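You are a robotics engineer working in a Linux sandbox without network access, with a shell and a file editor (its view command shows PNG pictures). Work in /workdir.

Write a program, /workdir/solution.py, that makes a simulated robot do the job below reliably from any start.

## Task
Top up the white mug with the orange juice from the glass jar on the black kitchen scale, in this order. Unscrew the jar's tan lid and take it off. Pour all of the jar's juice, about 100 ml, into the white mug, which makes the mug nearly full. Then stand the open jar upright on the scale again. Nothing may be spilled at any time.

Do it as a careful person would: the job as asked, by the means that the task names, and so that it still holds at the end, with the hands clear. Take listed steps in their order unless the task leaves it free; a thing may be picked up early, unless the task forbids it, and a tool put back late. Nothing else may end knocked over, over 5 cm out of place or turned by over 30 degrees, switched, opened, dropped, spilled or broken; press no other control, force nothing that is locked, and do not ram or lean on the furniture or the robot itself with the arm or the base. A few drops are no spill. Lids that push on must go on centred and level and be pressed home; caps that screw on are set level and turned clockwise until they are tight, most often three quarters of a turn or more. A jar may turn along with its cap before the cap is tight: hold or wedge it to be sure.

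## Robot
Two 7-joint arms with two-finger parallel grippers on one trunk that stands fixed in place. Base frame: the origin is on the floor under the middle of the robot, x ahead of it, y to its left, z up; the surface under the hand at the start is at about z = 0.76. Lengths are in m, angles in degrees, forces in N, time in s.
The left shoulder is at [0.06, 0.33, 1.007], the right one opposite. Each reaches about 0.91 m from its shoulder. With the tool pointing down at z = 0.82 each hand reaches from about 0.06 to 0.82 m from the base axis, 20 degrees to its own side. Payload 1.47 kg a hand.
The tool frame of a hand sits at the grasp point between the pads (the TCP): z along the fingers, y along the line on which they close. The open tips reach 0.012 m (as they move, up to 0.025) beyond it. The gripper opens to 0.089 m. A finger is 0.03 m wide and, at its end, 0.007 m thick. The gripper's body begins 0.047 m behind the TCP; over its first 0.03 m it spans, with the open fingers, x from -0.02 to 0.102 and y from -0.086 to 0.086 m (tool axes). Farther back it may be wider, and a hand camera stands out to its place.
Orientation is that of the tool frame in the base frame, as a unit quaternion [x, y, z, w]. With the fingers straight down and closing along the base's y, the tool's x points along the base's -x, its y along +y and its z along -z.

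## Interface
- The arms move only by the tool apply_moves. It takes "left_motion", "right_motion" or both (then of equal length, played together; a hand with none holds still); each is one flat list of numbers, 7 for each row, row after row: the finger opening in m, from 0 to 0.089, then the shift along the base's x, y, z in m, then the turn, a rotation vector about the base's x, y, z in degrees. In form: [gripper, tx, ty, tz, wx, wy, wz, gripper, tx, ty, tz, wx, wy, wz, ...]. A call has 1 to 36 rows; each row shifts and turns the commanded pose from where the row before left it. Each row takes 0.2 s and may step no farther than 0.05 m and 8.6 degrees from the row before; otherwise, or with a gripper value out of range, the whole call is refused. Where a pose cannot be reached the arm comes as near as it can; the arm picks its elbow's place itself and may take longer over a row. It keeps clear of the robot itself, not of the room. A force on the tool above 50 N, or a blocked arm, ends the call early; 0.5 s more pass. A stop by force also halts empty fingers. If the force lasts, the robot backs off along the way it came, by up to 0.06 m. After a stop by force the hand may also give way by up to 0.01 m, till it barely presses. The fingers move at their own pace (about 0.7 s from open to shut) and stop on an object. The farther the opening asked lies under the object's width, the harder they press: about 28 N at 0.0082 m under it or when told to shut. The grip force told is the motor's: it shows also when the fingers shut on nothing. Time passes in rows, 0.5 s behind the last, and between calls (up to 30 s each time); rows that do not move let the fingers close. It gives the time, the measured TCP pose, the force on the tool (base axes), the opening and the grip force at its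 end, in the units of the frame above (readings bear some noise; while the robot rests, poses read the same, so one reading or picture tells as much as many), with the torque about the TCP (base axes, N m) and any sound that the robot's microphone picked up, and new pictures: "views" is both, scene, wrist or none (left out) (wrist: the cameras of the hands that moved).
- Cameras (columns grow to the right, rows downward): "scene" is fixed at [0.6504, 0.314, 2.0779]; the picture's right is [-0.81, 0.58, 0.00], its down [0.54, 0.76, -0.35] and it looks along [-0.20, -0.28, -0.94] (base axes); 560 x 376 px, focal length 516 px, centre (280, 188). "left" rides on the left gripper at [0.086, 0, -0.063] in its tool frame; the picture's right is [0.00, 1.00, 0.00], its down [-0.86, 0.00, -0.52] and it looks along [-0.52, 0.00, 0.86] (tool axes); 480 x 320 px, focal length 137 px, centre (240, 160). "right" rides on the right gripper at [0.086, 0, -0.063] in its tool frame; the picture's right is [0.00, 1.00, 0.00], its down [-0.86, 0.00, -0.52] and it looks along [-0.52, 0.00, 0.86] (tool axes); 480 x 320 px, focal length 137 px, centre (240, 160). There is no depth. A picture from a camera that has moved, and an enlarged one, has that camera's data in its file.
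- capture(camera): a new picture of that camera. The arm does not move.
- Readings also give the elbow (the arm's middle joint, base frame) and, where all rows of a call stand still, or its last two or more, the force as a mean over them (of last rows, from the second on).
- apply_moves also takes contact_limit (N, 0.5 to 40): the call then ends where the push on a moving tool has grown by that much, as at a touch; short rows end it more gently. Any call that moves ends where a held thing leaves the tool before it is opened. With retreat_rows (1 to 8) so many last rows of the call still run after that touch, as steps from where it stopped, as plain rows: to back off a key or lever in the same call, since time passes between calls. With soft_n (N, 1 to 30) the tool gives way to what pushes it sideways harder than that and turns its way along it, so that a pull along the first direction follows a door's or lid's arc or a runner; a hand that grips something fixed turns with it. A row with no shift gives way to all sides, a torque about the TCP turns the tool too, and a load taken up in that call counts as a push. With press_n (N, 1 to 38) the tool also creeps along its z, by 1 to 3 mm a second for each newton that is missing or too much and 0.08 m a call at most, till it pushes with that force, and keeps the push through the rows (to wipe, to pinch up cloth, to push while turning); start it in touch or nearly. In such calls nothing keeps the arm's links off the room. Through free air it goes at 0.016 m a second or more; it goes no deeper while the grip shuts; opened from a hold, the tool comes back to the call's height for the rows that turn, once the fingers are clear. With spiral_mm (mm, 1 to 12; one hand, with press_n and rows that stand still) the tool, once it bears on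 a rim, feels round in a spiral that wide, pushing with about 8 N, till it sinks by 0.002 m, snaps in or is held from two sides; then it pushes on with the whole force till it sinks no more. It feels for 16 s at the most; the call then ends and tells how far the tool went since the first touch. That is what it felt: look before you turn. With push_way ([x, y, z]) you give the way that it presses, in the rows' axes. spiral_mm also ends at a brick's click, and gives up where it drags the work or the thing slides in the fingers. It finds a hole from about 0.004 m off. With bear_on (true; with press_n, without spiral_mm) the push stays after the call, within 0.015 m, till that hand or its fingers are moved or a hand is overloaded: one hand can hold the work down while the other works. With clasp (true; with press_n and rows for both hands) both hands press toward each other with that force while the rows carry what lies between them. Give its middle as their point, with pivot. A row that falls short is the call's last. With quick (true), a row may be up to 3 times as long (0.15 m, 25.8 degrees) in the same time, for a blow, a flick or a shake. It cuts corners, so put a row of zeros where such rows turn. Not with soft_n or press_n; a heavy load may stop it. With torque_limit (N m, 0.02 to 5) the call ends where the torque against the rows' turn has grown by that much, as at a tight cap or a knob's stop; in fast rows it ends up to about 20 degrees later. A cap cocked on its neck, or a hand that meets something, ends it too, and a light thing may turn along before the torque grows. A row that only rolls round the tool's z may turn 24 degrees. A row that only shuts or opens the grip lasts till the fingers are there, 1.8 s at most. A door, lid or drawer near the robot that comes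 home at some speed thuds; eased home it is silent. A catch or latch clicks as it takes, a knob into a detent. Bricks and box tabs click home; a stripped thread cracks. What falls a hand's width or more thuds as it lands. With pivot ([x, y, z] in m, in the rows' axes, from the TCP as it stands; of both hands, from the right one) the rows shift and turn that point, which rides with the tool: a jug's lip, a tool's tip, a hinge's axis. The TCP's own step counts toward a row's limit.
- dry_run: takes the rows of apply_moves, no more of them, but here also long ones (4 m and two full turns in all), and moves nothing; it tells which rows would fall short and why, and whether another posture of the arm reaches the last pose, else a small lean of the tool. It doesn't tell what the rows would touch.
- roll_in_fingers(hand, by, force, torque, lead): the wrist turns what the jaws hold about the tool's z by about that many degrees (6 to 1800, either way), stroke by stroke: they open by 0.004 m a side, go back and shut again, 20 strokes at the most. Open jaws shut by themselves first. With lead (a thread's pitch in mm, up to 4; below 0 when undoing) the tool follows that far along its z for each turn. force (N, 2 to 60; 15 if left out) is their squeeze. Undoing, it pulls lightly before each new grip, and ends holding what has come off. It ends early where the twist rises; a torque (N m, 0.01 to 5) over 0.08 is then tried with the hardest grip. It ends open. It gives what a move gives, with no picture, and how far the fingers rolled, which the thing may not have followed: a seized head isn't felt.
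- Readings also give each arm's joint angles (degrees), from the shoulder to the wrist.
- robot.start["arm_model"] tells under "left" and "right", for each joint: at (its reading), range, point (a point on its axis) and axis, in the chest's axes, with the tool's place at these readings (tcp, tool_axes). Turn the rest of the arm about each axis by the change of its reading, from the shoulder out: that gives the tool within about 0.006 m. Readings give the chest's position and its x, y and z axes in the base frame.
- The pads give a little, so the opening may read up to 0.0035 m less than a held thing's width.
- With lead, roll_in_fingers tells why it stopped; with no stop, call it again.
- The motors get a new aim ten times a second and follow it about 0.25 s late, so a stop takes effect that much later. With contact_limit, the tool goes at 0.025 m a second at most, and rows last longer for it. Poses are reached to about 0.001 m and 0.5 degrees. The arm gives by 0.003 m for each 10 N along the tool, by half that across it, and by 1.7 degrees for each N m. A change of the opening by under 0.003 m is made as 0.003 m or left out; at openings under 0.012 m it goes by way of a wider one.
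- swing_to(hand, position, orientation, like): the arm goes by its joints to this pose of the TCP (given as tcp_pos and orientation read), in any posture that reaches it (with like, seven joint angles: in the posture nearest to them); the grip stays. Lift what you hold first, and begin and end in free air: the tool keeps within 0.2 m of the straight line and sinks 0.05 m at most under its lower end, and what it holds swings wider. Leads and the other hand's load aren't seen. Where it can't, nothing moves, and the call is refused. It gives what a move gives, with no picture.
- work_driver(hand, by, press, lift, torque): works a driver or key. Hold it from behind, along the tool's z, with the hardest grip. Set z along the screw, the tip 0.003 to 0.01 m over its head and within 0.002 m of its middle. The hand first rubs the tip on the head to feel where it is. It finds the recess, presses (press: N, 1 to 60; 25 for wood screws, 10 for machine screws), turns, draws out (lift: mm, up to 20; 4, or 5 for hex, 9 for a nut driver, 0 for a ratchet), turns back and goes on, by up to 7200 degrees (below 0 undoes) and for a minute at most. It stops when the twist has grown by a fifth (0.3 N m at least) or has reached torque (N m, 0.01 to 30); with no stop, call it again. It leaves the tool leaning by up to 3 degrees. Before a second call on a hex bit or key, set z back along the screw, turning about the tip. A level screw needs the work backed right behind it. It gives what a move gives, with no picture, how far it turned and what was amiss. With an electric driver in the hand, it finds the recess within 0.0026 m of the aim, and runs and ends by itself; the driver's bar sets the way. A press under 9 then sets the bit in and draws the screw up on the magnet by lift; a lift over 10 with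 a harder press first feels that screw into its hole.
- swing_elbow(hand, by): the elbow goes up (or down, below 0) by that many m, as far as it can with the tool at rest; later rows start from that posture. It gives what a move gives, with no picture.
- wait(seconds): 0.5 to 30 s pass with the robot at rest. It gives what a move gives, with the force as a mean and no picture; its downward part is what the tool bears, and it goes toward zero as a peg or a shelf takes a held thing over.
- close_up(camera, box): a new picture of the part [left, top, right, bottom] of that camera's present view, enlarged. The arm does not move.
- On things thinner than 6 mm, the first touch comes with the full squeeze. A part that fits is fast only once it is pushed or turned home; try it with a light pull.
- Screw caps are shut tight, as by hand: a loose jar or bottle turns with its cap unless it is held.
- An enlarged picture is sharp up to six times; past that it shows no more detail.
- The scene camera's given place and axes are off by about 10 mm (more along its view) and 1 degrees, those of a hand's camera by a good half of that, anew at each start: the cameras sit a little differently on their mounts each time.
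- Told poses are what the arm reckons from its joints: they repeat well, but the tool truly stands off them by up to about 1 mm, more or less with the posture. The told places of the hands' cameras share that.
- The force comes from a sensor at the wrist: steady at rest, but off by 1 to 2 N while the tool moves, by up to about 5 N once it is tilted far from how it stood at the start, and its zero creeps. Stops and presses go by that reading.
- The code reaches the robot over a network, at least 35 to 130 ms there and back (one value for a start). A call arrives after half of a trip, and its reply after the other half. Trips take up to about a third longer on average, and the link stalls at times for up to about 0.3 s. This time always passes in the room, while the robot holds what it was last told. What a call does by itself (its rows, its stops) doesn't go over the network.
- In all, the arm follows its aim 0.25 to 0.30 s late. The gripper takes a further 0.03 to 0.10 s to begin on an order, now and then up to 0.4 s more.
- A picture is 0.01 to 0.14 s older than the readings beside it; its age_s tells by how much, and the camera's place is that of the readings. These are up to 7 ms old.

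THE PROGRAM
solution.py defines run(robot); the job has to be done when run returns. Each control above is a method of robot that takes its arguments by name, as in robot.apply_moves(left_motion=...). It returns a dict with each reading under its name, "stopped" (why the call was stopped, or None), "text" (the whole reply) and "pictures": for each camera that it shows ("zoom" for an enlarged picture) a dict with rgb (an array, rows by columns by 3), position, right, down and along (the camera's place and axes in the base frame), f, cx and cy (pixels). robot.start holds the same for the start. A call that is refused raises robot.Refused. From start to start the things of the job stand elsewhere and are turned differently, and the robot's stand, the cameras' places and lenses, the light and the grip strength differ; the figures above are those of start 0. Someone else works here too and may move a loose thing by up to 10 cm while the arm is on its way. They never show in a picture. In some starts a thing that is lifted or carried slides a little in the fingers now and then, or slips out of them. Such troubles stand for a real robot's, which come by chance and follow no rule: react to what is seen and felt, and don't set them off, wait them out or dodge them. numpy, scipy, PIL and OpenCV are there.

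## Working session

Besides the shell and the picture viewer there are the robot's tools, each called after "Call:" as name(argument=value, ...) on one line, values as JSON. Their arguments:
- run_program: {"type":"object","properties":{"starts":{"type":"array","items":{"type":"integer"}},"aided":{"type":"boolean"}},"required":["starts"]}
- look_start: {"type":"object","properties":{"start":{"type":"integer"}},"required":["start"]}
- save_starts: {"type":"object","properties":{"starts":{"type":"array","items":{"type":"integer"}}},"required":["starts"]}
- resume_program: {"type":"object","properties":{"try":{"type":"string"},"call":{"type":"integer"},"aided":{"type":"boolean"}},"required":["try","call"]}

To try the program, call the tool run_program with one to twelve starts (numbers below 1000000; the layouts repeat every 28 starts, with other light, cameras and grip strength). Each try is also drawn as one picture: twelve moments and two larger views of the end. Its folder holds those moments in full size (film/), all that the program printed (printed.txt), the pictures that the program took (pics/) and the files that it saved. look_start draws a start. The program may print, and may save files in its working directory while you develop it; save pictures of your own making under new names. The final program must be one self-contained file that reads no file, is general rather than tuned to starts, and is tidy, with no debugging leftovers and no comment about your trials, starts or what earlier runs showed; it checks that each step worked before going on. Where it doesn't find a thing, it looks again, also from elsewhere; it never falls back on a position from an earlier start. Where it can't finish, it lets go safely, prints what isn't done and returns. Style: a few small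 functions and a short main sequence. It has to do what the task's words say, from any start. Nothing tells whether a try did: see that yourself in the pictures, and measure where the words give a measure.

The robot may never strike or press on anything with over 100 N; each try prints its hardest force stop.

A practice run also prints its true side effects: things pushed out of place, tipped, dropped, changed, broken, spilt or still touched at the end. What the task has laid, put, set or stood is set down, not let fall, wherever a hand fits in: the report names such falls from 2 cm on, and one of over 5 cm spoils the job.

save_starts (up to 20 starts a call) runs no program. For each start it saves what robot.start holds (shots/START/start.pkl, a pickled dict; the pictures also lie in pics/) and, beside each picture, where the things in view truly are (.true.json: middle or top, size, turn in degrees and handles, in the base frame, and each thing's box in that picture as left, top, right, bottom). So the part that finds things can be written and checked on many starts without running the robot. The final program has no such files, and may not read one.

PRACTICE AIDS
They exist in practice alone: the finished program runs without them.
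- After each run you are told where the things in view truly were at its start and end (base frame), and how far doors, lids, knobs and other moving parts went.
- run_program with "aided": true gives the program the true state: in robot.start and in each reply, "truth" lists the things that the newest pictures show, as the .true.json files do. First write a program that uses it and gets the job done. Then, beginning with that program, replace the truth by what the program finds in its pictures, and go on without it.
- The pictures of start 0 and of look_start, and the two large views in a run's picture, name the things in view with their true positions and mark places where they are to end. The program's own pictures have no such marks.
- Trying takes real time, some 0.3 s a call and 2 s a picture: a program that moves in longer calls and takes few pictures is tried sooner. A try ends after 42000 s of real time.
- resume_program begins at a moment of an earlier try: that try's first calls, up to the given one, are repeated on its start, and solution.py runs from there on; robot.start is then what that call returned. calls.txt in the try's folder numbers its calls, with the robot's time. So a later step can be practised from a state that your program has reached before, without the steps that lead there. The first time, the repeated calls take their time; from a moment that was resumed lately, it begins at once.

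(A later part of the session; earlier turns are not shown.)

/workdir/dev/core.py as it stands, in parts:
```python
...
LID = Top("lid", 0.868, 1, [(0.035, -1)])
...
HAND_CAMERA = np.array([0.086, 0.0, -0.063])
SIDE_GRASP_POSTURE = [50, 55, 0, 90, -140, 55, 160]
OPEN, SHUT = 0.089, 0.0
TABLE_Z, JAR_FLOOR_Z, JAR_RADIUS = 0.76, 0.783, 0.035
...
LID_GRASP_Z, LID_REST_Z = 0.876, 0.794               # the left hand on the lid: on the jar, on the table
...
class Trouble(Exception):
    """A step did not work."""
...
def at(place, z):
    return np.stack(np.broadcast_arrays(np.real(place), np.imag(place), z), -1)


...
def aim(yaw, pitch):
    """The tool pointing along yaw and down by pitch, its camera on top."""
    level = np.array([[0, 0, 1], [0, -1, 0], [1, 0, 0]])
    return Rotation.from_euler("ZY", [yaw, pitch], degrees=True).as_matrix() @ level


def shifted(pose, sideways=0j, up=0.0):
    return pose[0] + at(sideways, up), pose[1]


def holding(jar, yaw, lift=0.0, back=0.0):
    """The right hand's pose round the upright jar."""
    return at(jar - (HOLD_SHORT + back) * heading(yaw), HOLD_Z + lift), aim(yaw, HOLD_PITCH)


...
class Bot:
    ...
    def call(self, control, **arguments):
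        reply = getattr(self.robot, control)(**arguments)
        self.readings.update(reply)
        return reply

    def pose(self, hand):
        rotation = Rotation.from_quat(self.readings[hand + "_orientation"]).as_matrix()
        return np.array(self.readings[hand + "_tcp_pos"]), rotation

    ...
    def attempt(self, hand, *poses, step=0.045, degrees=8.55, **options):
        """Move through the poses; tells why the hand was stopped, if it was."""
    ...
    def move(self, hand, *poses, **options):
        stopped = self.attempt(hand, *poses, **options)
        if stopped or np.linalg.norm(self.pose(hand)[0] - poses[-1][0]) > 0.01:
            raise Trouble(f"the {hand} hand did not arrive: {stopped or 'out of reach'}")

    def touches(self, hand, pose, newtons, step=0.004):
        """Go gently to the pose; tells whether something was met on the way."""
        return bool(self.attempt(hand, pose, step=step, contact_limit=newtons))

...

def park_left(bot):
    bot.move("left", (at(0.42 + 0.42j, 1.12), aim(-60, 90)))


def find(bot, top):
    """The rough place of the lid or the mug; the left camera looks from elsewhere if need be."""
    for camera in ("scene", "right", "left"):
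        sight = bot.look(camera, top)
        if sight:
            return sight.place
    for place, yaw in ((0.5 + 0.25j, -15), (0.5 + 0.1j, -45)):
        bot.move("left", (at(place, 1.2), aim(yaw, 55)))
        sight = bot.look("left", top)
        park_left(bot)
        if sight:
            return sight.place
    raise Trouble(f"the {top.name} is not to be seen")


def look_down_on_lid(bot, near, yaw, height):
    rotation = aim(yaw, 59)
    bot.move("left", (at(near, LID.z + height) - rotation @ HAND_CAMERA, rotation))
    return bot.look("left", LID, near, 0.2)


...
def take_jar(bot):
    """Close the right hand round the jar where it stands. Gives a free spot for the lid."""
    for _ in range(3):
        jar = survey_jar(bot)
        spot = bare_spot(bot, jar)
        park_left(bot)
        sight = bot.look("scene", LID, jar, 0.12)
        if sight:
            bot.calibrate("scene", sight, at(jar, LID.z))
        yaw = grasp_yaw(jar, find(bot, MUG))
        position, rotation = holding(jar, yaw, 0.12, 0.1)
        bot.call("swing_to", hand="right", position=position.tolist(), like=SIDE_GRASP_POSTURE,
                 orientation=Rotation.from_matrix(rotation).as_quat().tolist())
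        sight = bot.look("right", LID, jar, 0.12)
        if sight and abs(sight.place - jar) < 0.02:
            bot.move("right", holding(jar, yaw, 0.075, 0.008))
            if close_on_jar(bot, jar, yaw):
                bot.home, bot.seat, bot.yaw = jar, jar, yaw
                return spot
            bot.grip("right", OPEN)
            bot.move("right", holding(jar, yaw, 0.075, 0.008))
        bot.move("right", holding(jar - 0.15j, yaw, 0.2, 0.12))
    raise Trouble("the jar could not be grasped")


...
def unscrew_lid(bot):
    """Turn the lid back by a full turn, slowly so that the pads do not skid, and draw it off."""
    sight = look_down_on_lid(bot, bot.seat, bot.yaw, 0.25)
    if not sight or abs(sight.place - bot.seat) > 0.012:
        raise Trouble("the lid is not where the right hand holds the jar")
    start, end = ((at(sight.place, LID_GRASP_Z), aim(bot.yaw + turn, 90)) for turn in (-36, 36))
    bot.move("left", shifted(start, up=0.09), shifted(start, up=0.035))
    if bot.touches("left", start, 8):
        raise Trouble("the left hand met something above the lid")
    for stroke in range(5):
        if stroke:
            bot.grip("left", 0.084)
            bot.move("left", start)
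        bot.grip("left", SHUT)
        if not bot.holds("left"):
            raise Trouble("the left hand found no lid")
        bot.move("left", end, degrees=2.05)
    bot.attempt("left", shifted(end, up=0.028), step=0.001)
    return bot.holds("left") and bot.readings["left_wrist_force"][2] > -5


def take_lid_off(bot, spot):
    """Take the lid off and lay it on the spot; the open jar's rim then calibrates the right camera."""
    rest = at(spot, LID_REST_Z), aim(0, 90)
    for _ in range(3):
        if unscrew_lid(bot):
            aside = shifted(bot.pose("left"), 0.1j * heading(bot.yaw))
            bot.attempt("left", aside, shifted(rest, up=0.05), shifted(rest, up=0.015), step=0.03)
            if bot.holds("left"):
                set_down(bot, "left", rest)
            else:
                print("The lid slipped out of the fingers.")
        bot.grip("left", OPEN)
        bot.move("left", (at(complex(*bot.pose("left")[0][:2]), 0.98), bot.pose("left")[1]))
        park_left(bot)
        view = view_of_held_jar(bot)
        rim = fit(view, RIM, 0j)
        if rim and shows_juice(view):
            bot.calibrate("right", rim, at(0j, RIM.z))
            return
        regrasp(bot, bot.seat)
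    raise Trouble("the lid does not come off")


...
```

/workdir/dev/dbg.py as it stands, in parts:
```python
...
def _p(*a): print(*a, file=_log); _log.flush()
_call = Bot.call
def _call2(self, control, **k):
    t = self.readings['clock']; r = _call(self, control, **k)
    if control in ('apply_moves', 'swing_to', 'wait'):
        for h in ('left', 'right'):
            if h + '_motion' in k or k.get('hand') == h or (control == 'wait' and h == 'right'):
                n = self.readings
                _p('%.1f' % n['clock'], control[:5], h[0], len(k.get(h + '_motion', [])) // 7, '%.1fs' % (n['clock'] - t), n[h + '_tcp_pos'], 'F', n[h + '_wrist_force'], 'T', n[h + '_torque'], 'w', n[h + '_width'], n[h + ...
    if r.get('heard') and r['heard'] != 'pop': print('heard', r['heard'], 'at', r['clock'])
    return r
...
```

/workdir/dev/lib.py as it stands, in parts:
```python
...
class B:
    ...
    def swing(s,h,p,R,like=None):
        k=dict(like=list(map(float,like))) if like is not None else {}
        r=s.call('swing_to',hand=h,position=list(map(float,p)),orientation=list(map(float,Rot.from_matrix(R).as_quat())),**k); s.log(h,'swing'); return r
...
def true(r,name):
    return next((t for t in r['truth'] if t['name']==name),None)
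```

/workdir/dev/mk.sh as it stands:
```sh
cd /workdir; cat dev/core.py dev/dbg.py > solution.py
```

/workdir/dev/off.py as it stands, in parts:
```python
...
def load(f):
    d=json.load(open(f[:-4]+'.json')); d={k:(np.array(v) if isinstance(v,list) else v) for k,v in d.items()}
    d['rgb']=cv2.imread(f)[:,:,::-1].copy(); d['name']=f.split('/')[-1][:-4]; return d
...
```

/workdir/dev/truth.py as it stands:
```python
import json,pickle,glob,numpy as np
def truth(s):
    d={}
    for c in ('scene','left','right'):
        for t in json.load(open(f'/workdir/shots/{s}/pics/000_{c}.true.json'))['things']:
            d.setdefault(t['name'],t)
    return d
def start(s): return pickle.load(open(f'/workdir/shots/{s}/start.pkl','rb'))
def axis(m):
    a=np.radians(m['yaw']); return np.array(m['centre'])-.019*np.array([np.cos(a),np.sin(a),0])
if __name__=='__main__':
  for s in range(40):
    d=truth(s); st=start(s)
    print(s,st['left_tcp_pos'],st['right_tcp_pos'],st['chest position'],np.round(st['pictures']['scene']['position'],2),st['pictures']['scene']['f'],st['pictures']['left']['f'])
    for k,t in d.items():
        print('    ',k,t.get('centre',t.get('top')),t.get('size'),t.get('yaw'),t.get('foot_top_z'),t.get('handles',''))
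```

```bash
cd /workdir/dev && python - <<'E'
from truth import *
import numpy as np
t=truth(26)
for k,v in t.items():
    if 'scale' in k or 'jar' in k: print(k,v)
import json,glob
for f in glob.glob('../shots/26/pics/*.true.json'):
    for x in json.load(open(f)) if isinstance(json.load(open(f)),list) else json.load(open(f)).get('things',[]):
        if 'scale' in x['name']: print(x)
for s in range(28):
    t=truth(s); j=t['frosted glass jar']['centre']; m=t.get('mug',{}).get('centre')
    print(s,np.round(j[:2],3),round(abs(complex(*j[:2])-(.06+.33j)),3),m and np.round(m[:2],3),np.round(start(s)['pictures']['scene']['position'],2))
E
```

```text
frosted glass jar {'name': 'frosted glass jar', 'centre': [0.778, 0.05, 0.815], 'size': [0.07, 0.07, 0.074], 'yaw': -90.0, 'tilt': 0, 'foot_top_z': [0.778, 0.852], 'box': [240, 315, 259, 343]}
kitchen scale pan {'name': 'kitchen scale pan', 'top': [0.778, 0.05, 0.778], 'size': [0.146, 0.14], 'yaw': -90.0}
{'name': 'kitchen scale pan', 'top': [0.778, 0.05, 0.778], 'size': [0.146, 0.14], 'yaw': -90.0}
{'name': 'kitchen scale pan', 'top': [0.778, 0.05, 0.778], 'size': [0.146, 0.14], 'yaw': -90.0}
{'name': 'kitchen scale pan', 'top': [0.778, 0.05, 0.778], 'size': [0.146, 0.14], 'yaw': -90.0}
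0 [0.578 0.2  ] 0.534 [ 0.475 -0.133] [0.65 0.31 2.08]
1 [0.678 0.25 ] 0.623 [ 0.555 -0.122] [0.73 0.32 1.73]
2 [0.678 0.15 ] 0.644 [ 0.667 -0.176] [0.6  0.16 1.74]
3 [0.678 0.2  ] 0.632 [0.607 0.037] [0.68 0.27 1.77]
4 [0.578 0.1  ] 0.567 [ 0.545 -0.226] [0.6  0.01 1.73]
5 [0.728 0.2  ] 0.681 [ 0.725 -0.044] [0.65 0.25 1.72]
6 [0.778 0.1  ] 0.754 [ 0.783 -0.285] [0.67 0.07 2.15]
7 [0.678 0.05 ] 0.678 [ 0.694 -0.176] [0.61 0.09 1.72]
8 [0.628 0.15 ] 0.596 [ 0.52  -0.229] [0.54 0.08 2.12]
9 [0.628 0.1  ] 0.613 [ 0.57  -0.321] [0.73 0.12 2.09]
10 [0.628 0.15 ] 0.596 [ 0.665 -0.309] [0.58 0.05 1.8 ]
11 [0.578 0.25 ] 0.524 [ 0.458 -0.03 ] [0.58 0.3  2.09]
12 [0.628 0.15 ] 0.596 [ 0.548 -0.182] [0.58 0.03 2.1 ]
13 [0.578 0.25 ] 0.524 [0.486 0.082] [ 0.69 -0.38  1.42]
14 [0.678 0.15 ] 0.644 [ 0.613 -0.116] [0.64 0.13 1.74]
15 [0.678 0.15 ] 0.644 [ 0.634 -0.201] [0.6  0.2  1.72]
16 [0.678 0.1  ] 0.659 [ 0.668 -0.106] [0.58 0.1  1.71]
17 [0.678 0.15 ] 0.644 [ 0.681 -0.128] [0.74 0.19 1.71]
18 [0.728 0.1  ] 0.706 [ 0.668 -0.105] [0.78 0.08 1.72]
19 [0.628 0.15 ] 0.596 [ 0.599 -0.152] [0.65 0.06 1.73]
20 [0.678 0.2  ] 0.632 [ 0.561 -0.052] [0.71 0.19 1.73]
21 [0.628 0.2  ] 0.583 [ 0.54 -0.08] [0.68 0.18 1.71]
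22 [0.678 0.1  ] 0.659 [ 0.603 -0.149] [ 0.7  -0.63  1.35]
23 [0.678 0.1  ] 0.659 [ 0.725 -0.269] [0.68 0.17 1.74]
24 [0.728 0.15 ] 0.692 [ 0.675 -0.156] [0.78 0.21 1.69]
25 [0.678 0.15 ] 0.644 [ 0.597 -0.091] [0.63 0.06 1.73]
26 [0.778 0.05 ] 0.771 [ 0.77  -0.135] [0.74 0.11 1.72]
27 [0.728 0.2  ] 0.681 [ 0.725 -0.158] [0.74 0.18 1.74]
```

View /workdir/runs/025_start26/film.png

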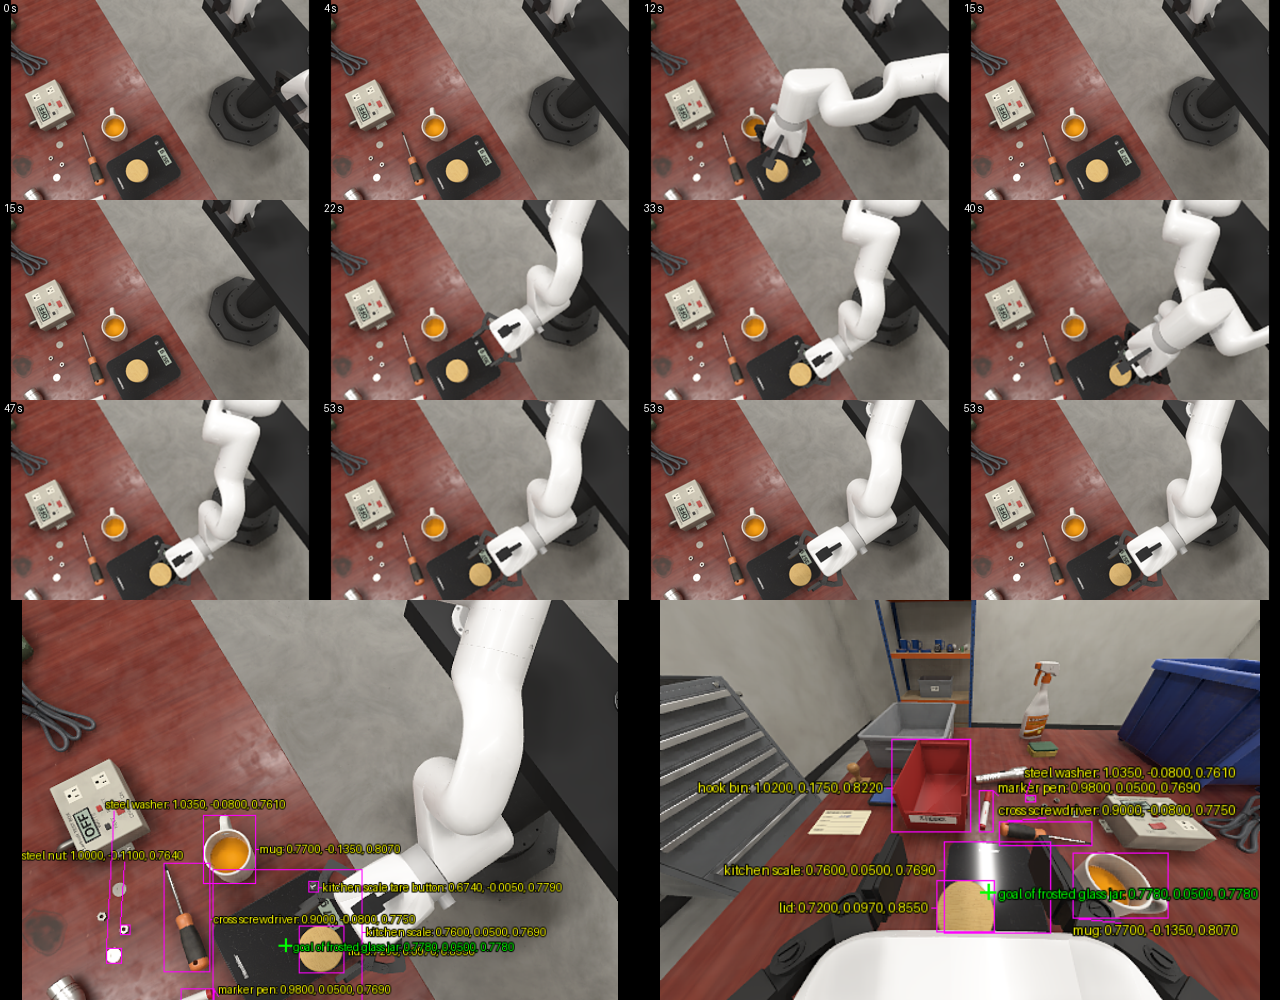

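```bash
cd /workdir && python - <<'E'
s=open('dev/core.py').read()
def rep(a,b):
    global s
    assert s.count(a)==1,(s.count(a),a)
    s=s.replace(a,b)
rep('SIDE_GRASP_POSTURE = [50, 55, 0, 90, -140, 55, 160]\n','POSTURE = {"left": [35, 20, -25, 100, 10, 60, -10], "right": [50, 55, 0, 90, -140, 55, 160]}\n')
rep('''    def touches(self,''','''    def swing(self, hand, pose):
        """Go through free air to the pose, with the arm in its working posture."""
        stopped = self.call("swing_to", hand=hand, position=pose[0].tolist(), like=POSTURE[hand],
                            orientation=Rotation.from_matrix(pose[1]).as_quat().tolist())["stopped"]
        if stopped:
            raise Trouble(f"the {hand} hand did not arrive: {stopped}")

    def touches(self,''')
rep('''    bot.move("left", (at(0.42 + 0.42j, 1.12), aim(-60, 90)))''','''    bot.swing("left", (at(0.42 + 0.42j, 1.12), aim(-60, 90)))''')
rep('''        bot.move("left", (at(place, 1.2), aim(yaw, 55)))''','''        bot.swing("left", (at(place, 1.2), aim(yaw, 55)))''')
rep('''    bot.move("left", (at(near, LID.z + height) - rotation''','''    bot.swing("left", (at(near, LID.z + height) - rotation''')
rep('''        position, rotation = holding(jar, yaw, 0.12, 0.1)
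        bot.call("swing_to", hand="right", position=position.tolist(), like=SIDE_GRASP_POSTURE,
                 orientation=Rotation.from_matrix(rotation).as_quat().tolist())
''','''        bot.swing("right", holding(jar, yaw, 0.12, 0.1))
''')
rep('''    bot.move("left", shifted(start, up=0.09), shifted(start, up=0.035))''','''    bot.move("left", (at(sight.place, LID_GRASP_Z + 0.09), aim(bot.yaw - 36, 78)), shifted(start, up=0.035))''')
rep('''        bot.move("left", (at(complex(*bot.pose("left")[0][:2]), 0.98), bot.pose("left")[1]))
''','''        bot.attempt("left", (at(complex(*bot.pose("left")[0][:2]), 0.96), bot.pose("left")[1]))
''')
open('dev/core.py','w').write(s)
E
bash dev/mk.sh
```

```text
(no output)
```

Call:
run_program(starts=[3,26,39,41])

```text
start 3: the program ran to its end; ended at 13 s after 14 calls; force stops 0; side effects: none; picture: runs/026_start3/film.png
truly, at the start (base frame, m): frosted glass jar middle [0.678, 0.2, 0.815], turned -90.0 degrees; mug middle [0.607, 0.037, 0.807], turned 85.0 degrees; kitchen scale pan top [0.678, 0.2, 0.778], turned -90.0 degrees; lid middle [0.678, 0.2, 0.855], turned -90.0 degrees
truly, at the end (base frame, m): frosted glass jar middle [0.678, 0.2, 0.815], turned -90.0 degrees; mug middle [0.607, 0.037, 0.807], turned 85.0 degrees; kitchen scale pan top [0.678, 0.2, 0.778], turned -90.0 degrees; lid middle [0.678, 0.2, 0.855], turned -90.0 degrees
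truly, parts that move: kitchen scale tare button slides from 0 (shut) to 2 (open) mm: -0 at the start, -0 to -0 on the way, -0 at the end
Not done: take the lid off, pour the juice, stand the jar on the scale (it found no way there; nothing moved).

start 26: the program ran to its end; ended at 151 s after 80 calls; force stops 0; side effects: none; picture: runs/026_start26/film.png
truly, at the start (base frame, m): frosted glass jar middle [0.778, 0.05, 0.815], turned -90.0 degrees; mug middle [0.77, -0.135, 0.807], turned -109.0 degrees; kitchen scale pan top [0.778, 0.05, 0.778], turned -90.0 degrees
truly, at the end (base frame, m): frosted glass jar middle [0.778, 0.05, 0.815], turned -90.0 degrees; mug middle [0.77, -0.135, 0.807], turned -109.0 degrees; kitchen scale pan top [0.778, 0.05, 0.778], turned -90.0 degrees; kitchen scale tare button middle [0.674, -0.005, 0.779], slid to -0.0 (shut 0.0, open 0.002); kitchen scale middle [0.76, 0.05, 0.769], turned -90.0 degrees; lid middle [0.727, 0.245, 0.773], turned -147.0 degrees; cross screwdriver middle [0.9, -0.08, 0.775], turned -96.0 degrees; marker pen middle [0.98, 0.05, 0.769], turned -10.0 degrees; hook bin middle [1.02, 0.175, 0.822], turned -90.0 degrees; steel nut middle [1.0, -0.11, 0.764], turned -59.0 degrees; steel washer middle [0.98, -0.18, 0.761], turned -33.0 degrees
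truly, parts that move: kitchen scale tare button slides from 0 (shut) to 2 (open) mm: -0 at the start, -0 to -0 on the way, -0 at the end; black test button slides from 0 (shut) to 2 (open) mm: -0 at the start, -0 to -0 on the way, -0 at the end; test box switch turns from -12 (shut) to 12 (open) degrees: -12 at the start, -12 to -12 on the way, -12 at the end; red reset button slides from 0 (shut) to 2 (open) mm: -0 at the start, -0 to -0 on the way, -0 at the end; front test outlet slides from 0 (shut) to 0 (open) mm: -0 at the start, -0 to -0 on the way, -0 at the end; rear test outlet slides from 0 (shut) to 0 (open) mm: -0 at the start, -0 to -0 on the way, -0 at the end
jar 0.7780 0.0499; REGRASP; slide [0, 0, 0]; slide [0, 0, 0];

start 39: the program ran to its end; ended at 147 s after 74 calls; force stops 0; side effects: none; picture: runs/026_start39/film.png
truly, at the start (base frame, m): frosted glass jar middle [0.578, 0.25, 0.815], turned -90.0 degrees; mug middle [0.458, -0.03, 0.807], turned 148.0 degrees; kitchen scale pan top [0.578, 0.25, 0.778], turned -90.0 degrees; lid middle [0.578, 0.25, 0.855], turned -90.0 degrees; kitchen scale tare button middle [0.474, 0.195, 0.779], slid to -0.0 (shut 0.0, open 0.002); kitchen scale middle [0.56, 0.25, 0.769], turned -90.0 degrees; test box switch middle [0.709, -0.1, 0.812], turned to -12.0 degrees (shut -12.0, open 12.0)
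truly, at the end (base frame, m): frosted glass jar middle [0.579, 0.25, 0.815], turned -89.0 degrees; mug middle [0.458, -0.03, 0.807], turned 148.0 degrees; kitchen scale pan top [0.578, 0.25, 0.778], turned -90.0 degrees; kitchen scale tare button middle [0.474, 0.195, 0.779], slid to -0.0 (shut 0.0, open 0.002); kitchen scale middle [0.56, 0.25, 0.769], turned -90.0 degrees; cross screwdriver middle [0.7, 0.12, 0.775], turned -96.0 degrees; lid middle [0.527, 0.444, 0.773], turned -170.0 degrees; marker pen middle [0.78, 0.25, 0.769], turned -10.0 degrees; steel nut middle [0.8, 0.09, 0.764], turned -59.0 degrees; steel washer middle [0.78, 0.02, 0.761], turned -33.0 degrees; test box switch middle [0.709, -0.1, 0.812], turned to -12.0 degrees (shut -12.0, open 12.0); hook bin middle [0.82, 0.375, 0.822], turned -90.0 degrees; steel washer middle [0.835, 0.12, 0.761], turned -81.0 degrees; steel nut middle [0.825, 0.05, 0.764], turned -33.0 degrees
truly, parts that move: kitchen scale tare button slides from 0 (shut) to 2 (open) mm: -0 at the start, -0 to -0 on the way, -0 at the end; test box switch turns from -12 (shut) to 12 (open) degrees: -12 at the start, -12 to -12 on the way, -12 at the end; black test button slides from 0 (shut) to 2 (open) mm: -0 at the start, -0 to -0 on the way, -0 at the end; red reset button slides from 0 (shut) to 2 (open) mm: -0 at the start, -0 to -0 on the way, -0 at the end; front test outlet slides from 0 (shut) to 0 (open) mm: -0 at the start, -0 to -0 on the way, -0 at the end; rear test outlet slides from 0 (shut) to 0 (open) mm: -0 at the start, -0 to -0 on the way, -0 at the end
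jar 0.5789 0.2501; slide [1, 0, 0]; slide [0, 0, 0];

start 41: the program ran to its end; ended at 141 s after 74 calls; force stops 0; side effects: none; picture: runs/026_start41/film.png
truly, at the start (base frame, m): frosted glass jar middle [0.578, 0.25, 0.815], turned -90.0 degrees; mug middle [0.486, 0.082, 0.807], turned -125.0 degrees; kitchen scale pan top [0.578, 0.25, 0.778], turned -90.0 degrees; lid middle [0.578, 0.25, 0.855], turned -90.0 degrees; kitchen scale tare button middle [0.474, 0.195, 0.779], slid to -0.0 (shut 0.0, open 0.002); kitchen scale middle [0.56, 0.25, 0.769], turned -90.0 degrees
truly, at the end (base frame, m): frosted glass jar middle [0.578, 0.249, 0.815], turned -89.0 degrees; mug middle [0.486, 0.082, 0.807], turned -125.0 degrees; kitchen scale pan top [0.578, 0.25, 0.778], turned -90.0 degrees; kitchen scale tare button middle [0.474, 0.195, 0.779], slid to -0.0 (shut 0.0, open 0.002); kitchen scale middle [0.56, 0.25, 0.769], turned -90.0 degrees; lid middle [0.527, 0.445, 0.773], turned -172.0 degrees; cross screwdriver middle [0.7, 0.12, 0.775], turned -96.0 degrees; marker pen middle [0.78, 0.25, 0.769], turned -10.0 degrees; steel nut middle [0.8, 0.09, 0.764], turned -59.0 degrees; hook bin middle [0.82, 0.375, 0.822], turned -90.0 degrees; steel washer middle [0.78, 0.02, 0.761], turned -33.0 degrees; test box switch middle [0.709, -0.1, 0.812], turned to -12.0 degrees (shut -12.0, open 12.0); steel washer middle [0.835, 0.12, 0.761], turned -81.0 degrees; black test button middle [0.74, -0.078, 0.812], slid to -0.0 (shut 0.0, open 0.002)
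truly, parts that move: kitchen scale tare button slides from 0 (shut) to 2 (open) mm: -0 at the start, -0 to -0 on the way, -0 at the end; black test button slides from 0 (shut) to 2 (open) mm: -0 at the start, -0 to -0 on the way, -0 at the end; test box switch turns from -12 (shut) to 12 (open) degrees: -12 at the start, -12 to -12 on the way, -12 at the end; red reset button slides from 0 (shut) to 2 (open) mm: -0 at the start, -0 to -0 on the way, -0 at the end; front test outlet slides from 0 (shut) to 0 (open) mm: -0 at the start, -0 to -0 on the way, -0 at the end; rear test outlet slides from 0 (shut) to 0 (open) mm: -0 at the start, -0 to -0 on the way, -0 at the end
jar 0.5786 0.2495; slide [0, 0, 0]; slide [0, 0, 0];
```

```bash
cd /workdir && cut -c1-200 runs/026_start3/log.txt; for s in 26 39 41; do echo == $s; grep -E " swing " runs/026_start$s/log.txt | cut -c1-170; done
```

```text
4.9 swing l 0 4.9s [0.4199, 0.42, 1.1195] F [0.0, 0.3, 0.0] T [-0.03, 0.0, 0.0] w 0.089 0.1 [33, -26, -35, 111, -14, 90, -60]  
>> take_jar
>> survey_jar
>> find
  look scene lid
   search lid 0.6740 0.2020 score 0.44
   fit lid (np.complex128(0.6747+0.2025j), array([0.6746, 0.2022, 0.8637]))
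<< find (0.6746635071090047+0.20249763033175355j)
7.1 swing l 0 2.2s [0.6511, 0.2357, 0.9797] F [-0.5, 0.5, 0.3] T [-0.05, -0.07, 0.01] w 0.089 0.0 [-18, 13, 22, 108, 28, 44, -70]  
  look left lid
   search lid 0.6787 0.2085 score 0.43
   fit lid (np.complex128(0.678+0.2097j), array([0.6779, 0.2095, 0.873 ]))
>> let_go
8.1 apply l 1 1.0s [0.651, 0.2359, 0.9797] F [-0.6, 0.5, 0.4] T [-0.04, -0.07, 0.01] w 0.089 0.0 [-18, 13, 22, 108, 28, 44, -70]  
9.1 apply l 2 1.0s [0.6509, 0.236, 1.0002] F [-0.1, 0.1, -0.3] T [-0.03, -0.04, 0.0] w 0.089 0.0 [-18, 12, 22, 106, 28, 46, -69]  
11.0 swing l 0 1.9s [0.4198, 0.4203, 1.1197] F [0.0, 0.2, 0.0] T [-0.02, 0.01, 0.0] w 0.089 0.0 [33, -26, -35, 111, -14, 90, -59]  
11.8 apply r 1 0.8s [0.3189, -0.0285, 1.1715] F [0.5, -0.1, 0.1] T [0.01, 0.07, 0.0] w 0.089 0.0 [44, -12, 5, 96, 1, 96, -132]  
12.6 apply r 1 0.8s [0.3189, -0.0285, 1.1715] F [0.5, -0.1, 0.0] T [0.02, 0.07, -0.01] w 0.089 0.1 [44, -12, 5, 96, 1, 96, -132]  
<< let_go None
== 26
2.4 swing l 0 2.4s [0.4196, 0.4204, 1.1201] F [-0.5, -0.2, 0.0] T [0.02, -0.04, -0.01] w 0.0888 0.2 [33, -26, -35, 111, -14, 90, -60]  
5.6 swing l 0 3.2s [0.7627, 0.0746, 0.9806] F [0.0, 0.0, -0.2] T [0.0, -0.02, 0.0] w 0.0888 0.1 [8, 40, 12, 68, 16, 49, -48]  
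9.3 swing l 0 3.7s [0.7453, 0.0261, 0.9794] F [0.0, 0.1, 0.0] T [-0.03, -0.01, 0.0] w 0.0888 0.0 [53, 68, -69, 40, 36, 75, 53]  
12.7 swing l 0 3.4s [0.4199, 0.4207, 1.1197] F [0.0, 0.0, 0.0] T [-0.01, -0.01, 0.0] w 0.0888 0.0 [33, -26, -36, 111, -15, 90, -59]  
19.5 swing r 0 6.8s [0.6749, 0.0448, 0.9422] F [-1.0, 0.1, 0.1] T [-0.07, 0.01, -0.03] w 0.0888 0.0 [36, 31, 4, 102, -124, 44, 140]  
36.9 swing l 0 2.3s [0.6783, 0.0943, 1.0194] F [0.2, -0.1, -0.2] T [-0.02, 0.01, -0.02] w 0.0888 0.1 [71, 27, -56, 97, 14, 39, 18]  
119.5 swing l 0 3.0s [0.4207, 0.4199, 1.1203] F [0.0, 0.2, -0.1] T [-0.03, 0.01, -0.01] w 0.0888 0.1 [33, -26, -35, 111, -15, 90, -60]  
== 39
4.8 swing l 0 4.8s [0.42, 0.42, 1.12] F [-0.2, 0.5, 0.2] T [-0.08, -0.03, 0.0] w 0.0887 0.1 [32, -26, -35, 111, -14, 90, -60]  
7.1 swing l 0 2.3s [0.5734, 0.2798, 0.9796] F [-0.2, 0.1, 0.5] T [0.02, -0.02, 0.01] w 0.0887 0.1 [85, -25, -82, 126, 0, 39, -55]  
10.8 swing l 0 3.7s [0.5412, 0.2316, 0.9791] F [0.1, 0.2, 0.1] T [-0.04, 0.01, 0.01] w 0.0887 0.1 [-36, -13, 54, 132, -22, 39, 69]  
14.5 swing l 0 3.7s [0.4203, 0.42, 1.12] F [0.6, 0.4, 0.0] T [-0.05, 0.09, 0.0] w 0.0887 0.1 [33, -26, -35, 111, -14, 90, -60]  
21.4 swing r 0 6.9s [0.4836, 0.2094, 0.9421] F [0.2, -0.5, -0.2] T [0.04, -0.04, 0.08] w 0.0887 0.0 [40, 28, 23, 111, -127, 52, 138]  
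31.9 swing l 0 2.9s [0.5409, 0.2337, 1.0193] F [0.4, -0.2, -0.3] T [0.03, 0.04, 0.03] w 0.0887 0.2 [-17, -16, 32, 132, -17, 38, 51]  
115.0 swing l 0 1.8s [0.4198, 0.4201, 1.1199] F [0.0, -0.1, 0.1] T [0.01, 0.0, 0.0] w 0.0887 0.1 [33, -26, -35, 111, -15, 90, -60]  
== 41
4.9 swing l 0 4.9s [0.42, 0.4204, 1.1195] F [-0.3, -0.2, 0.3] T [0.03, -0.04, 0.0] w 0.0888 0.0 [32, -26, -35, 111, -14, 90, -60]  
7.0 swing l 0 2.1s [0.5526, 0.2776, 0.98] F [0.0, 0.5, 0.1] T [-0.07, 0.01, -0.02] w 0.0888 0.1 [79, -30, -75, 130, -7, 39, -49]  
10.4 swing l 0 3.4s [0.5447, 0.2313, 0.9795] F [0.4, -0.1, 0.1] T [0.0, 0.06, 0.01] w 0.0888 0.0 [-36, -12, 54, 131, -24, 40, 69]  
13.9 swing l 0 3.5s [0.4198, 0.4203, 1.1197] F [0.2, -0.4, 0.2] T [0.05, 0.03, 0.0] w 0.0888 0.0 [33, -26, -35, 111, -14, 90, -60]  
20.4 swing r 0 6.5s [0.4775, 0.2263, 0.942] F [-0.4, 0.3, -0.3] T [-0.01, -0.07, -0.06] w 0.0888 0.0 [59, 31, 7, 103, -110, 57, 134]  
30.6 swing l 0 2.7s [0.5388, 0.2396, 1.0196] F [-0.1, 0.3, 0.0] T [-0.03, 0.0, -0.03] w 0.0888 0.0 [-5, -17, 19, 135, -15, 34, 38]  
112.4 swing l 0 1.7s [0.4199, 0.4205, 1.1203] F [0.0, -0.2, 0.1] T [0.03, 0.01, 0.02] w 0.0888 0.0 [33, -26, -35, 111, -15, 90, -60]  
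```

View /workdir/runs/026_start41/film.png

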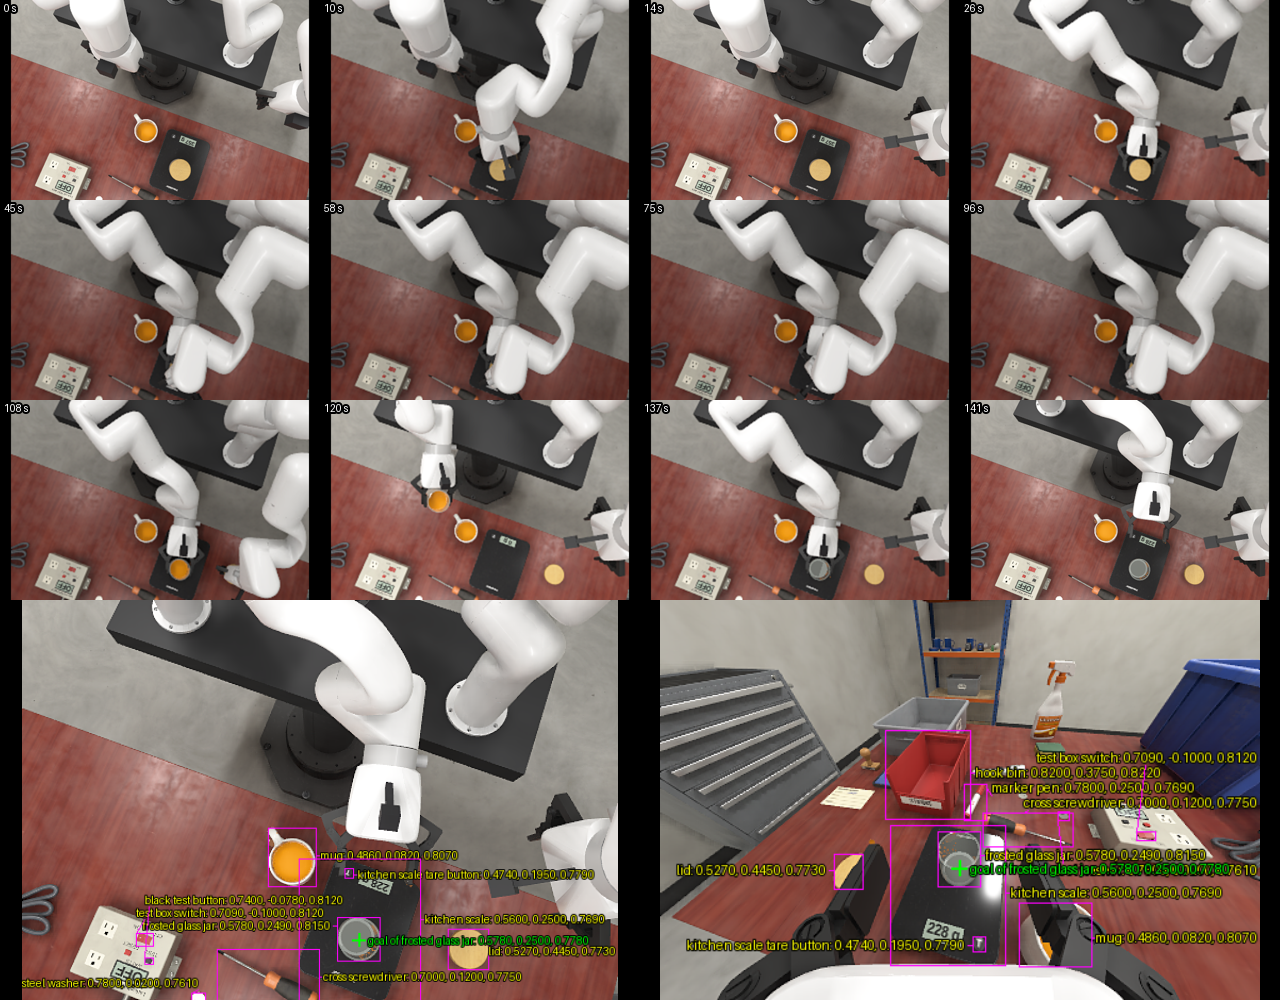

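```bash
cd /workdir && python - <<'E'
s=open('dev/core.py').read()
def rep(a,b):
    global s
    assert s.count(a)==1,(s.count(a),a)
    s=s.replace(a,b)
rep('''        """Go through free air to the pose, with the arm in its working posture."""
        stopped = self.call("swing_to", hand=hand, position=pose[0].tolist(), like=POSTURE[hand],
                            orientation=Rotation.from_matrix(pose[1]).as_quat().tolist())["stopped"]
        if stopped:
            raise Trouble(f"the {hand} hand did not arrive: {stopped}")
''','''        """Go through free air to the pose: into the arm's working posture, or straight if there is no such way."""
        try:
            reply = self.call("swing_to", hand=hand, position=pose[0].tolist(), like=POSTURE[hand],
                              orientation=Rotation.from_matrix(pose[1]).as_quat().tolist())
        except self.robot.Refused:
            return self.move(hand, pose)
        if reply["stopped"]:
            raise Trouble(f"the {hand} hand did not arrive: {reply['stopped']}")
''')
rep('''        park_left(bot)
        lid_spot = take_jar(bot)''','''        bot.attempt("right", (at(0.36 - 0.25j, 1.15), bot.pose("right")[1]))
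        park_left(bot)
        lid_spot = take_jar(bot)''')
open('dev/core.py','w').write(s)
s=open('dev/dbg.py').read()
rep('''    t = self.readings['clock']; r = _call(self, control, **k)
''','''    t = self.readings['clock']
    try: r = _call(self, control, **k)
    except self.robot.Refused as e:
        _p('REFUSED', control, e); print('REFUSED', control, k.get('hand'), end='; '); raise
''')
open('dev/dbg.py','w').write(s)
E
bash dev/mk.sh
```

```text
(no output)
```

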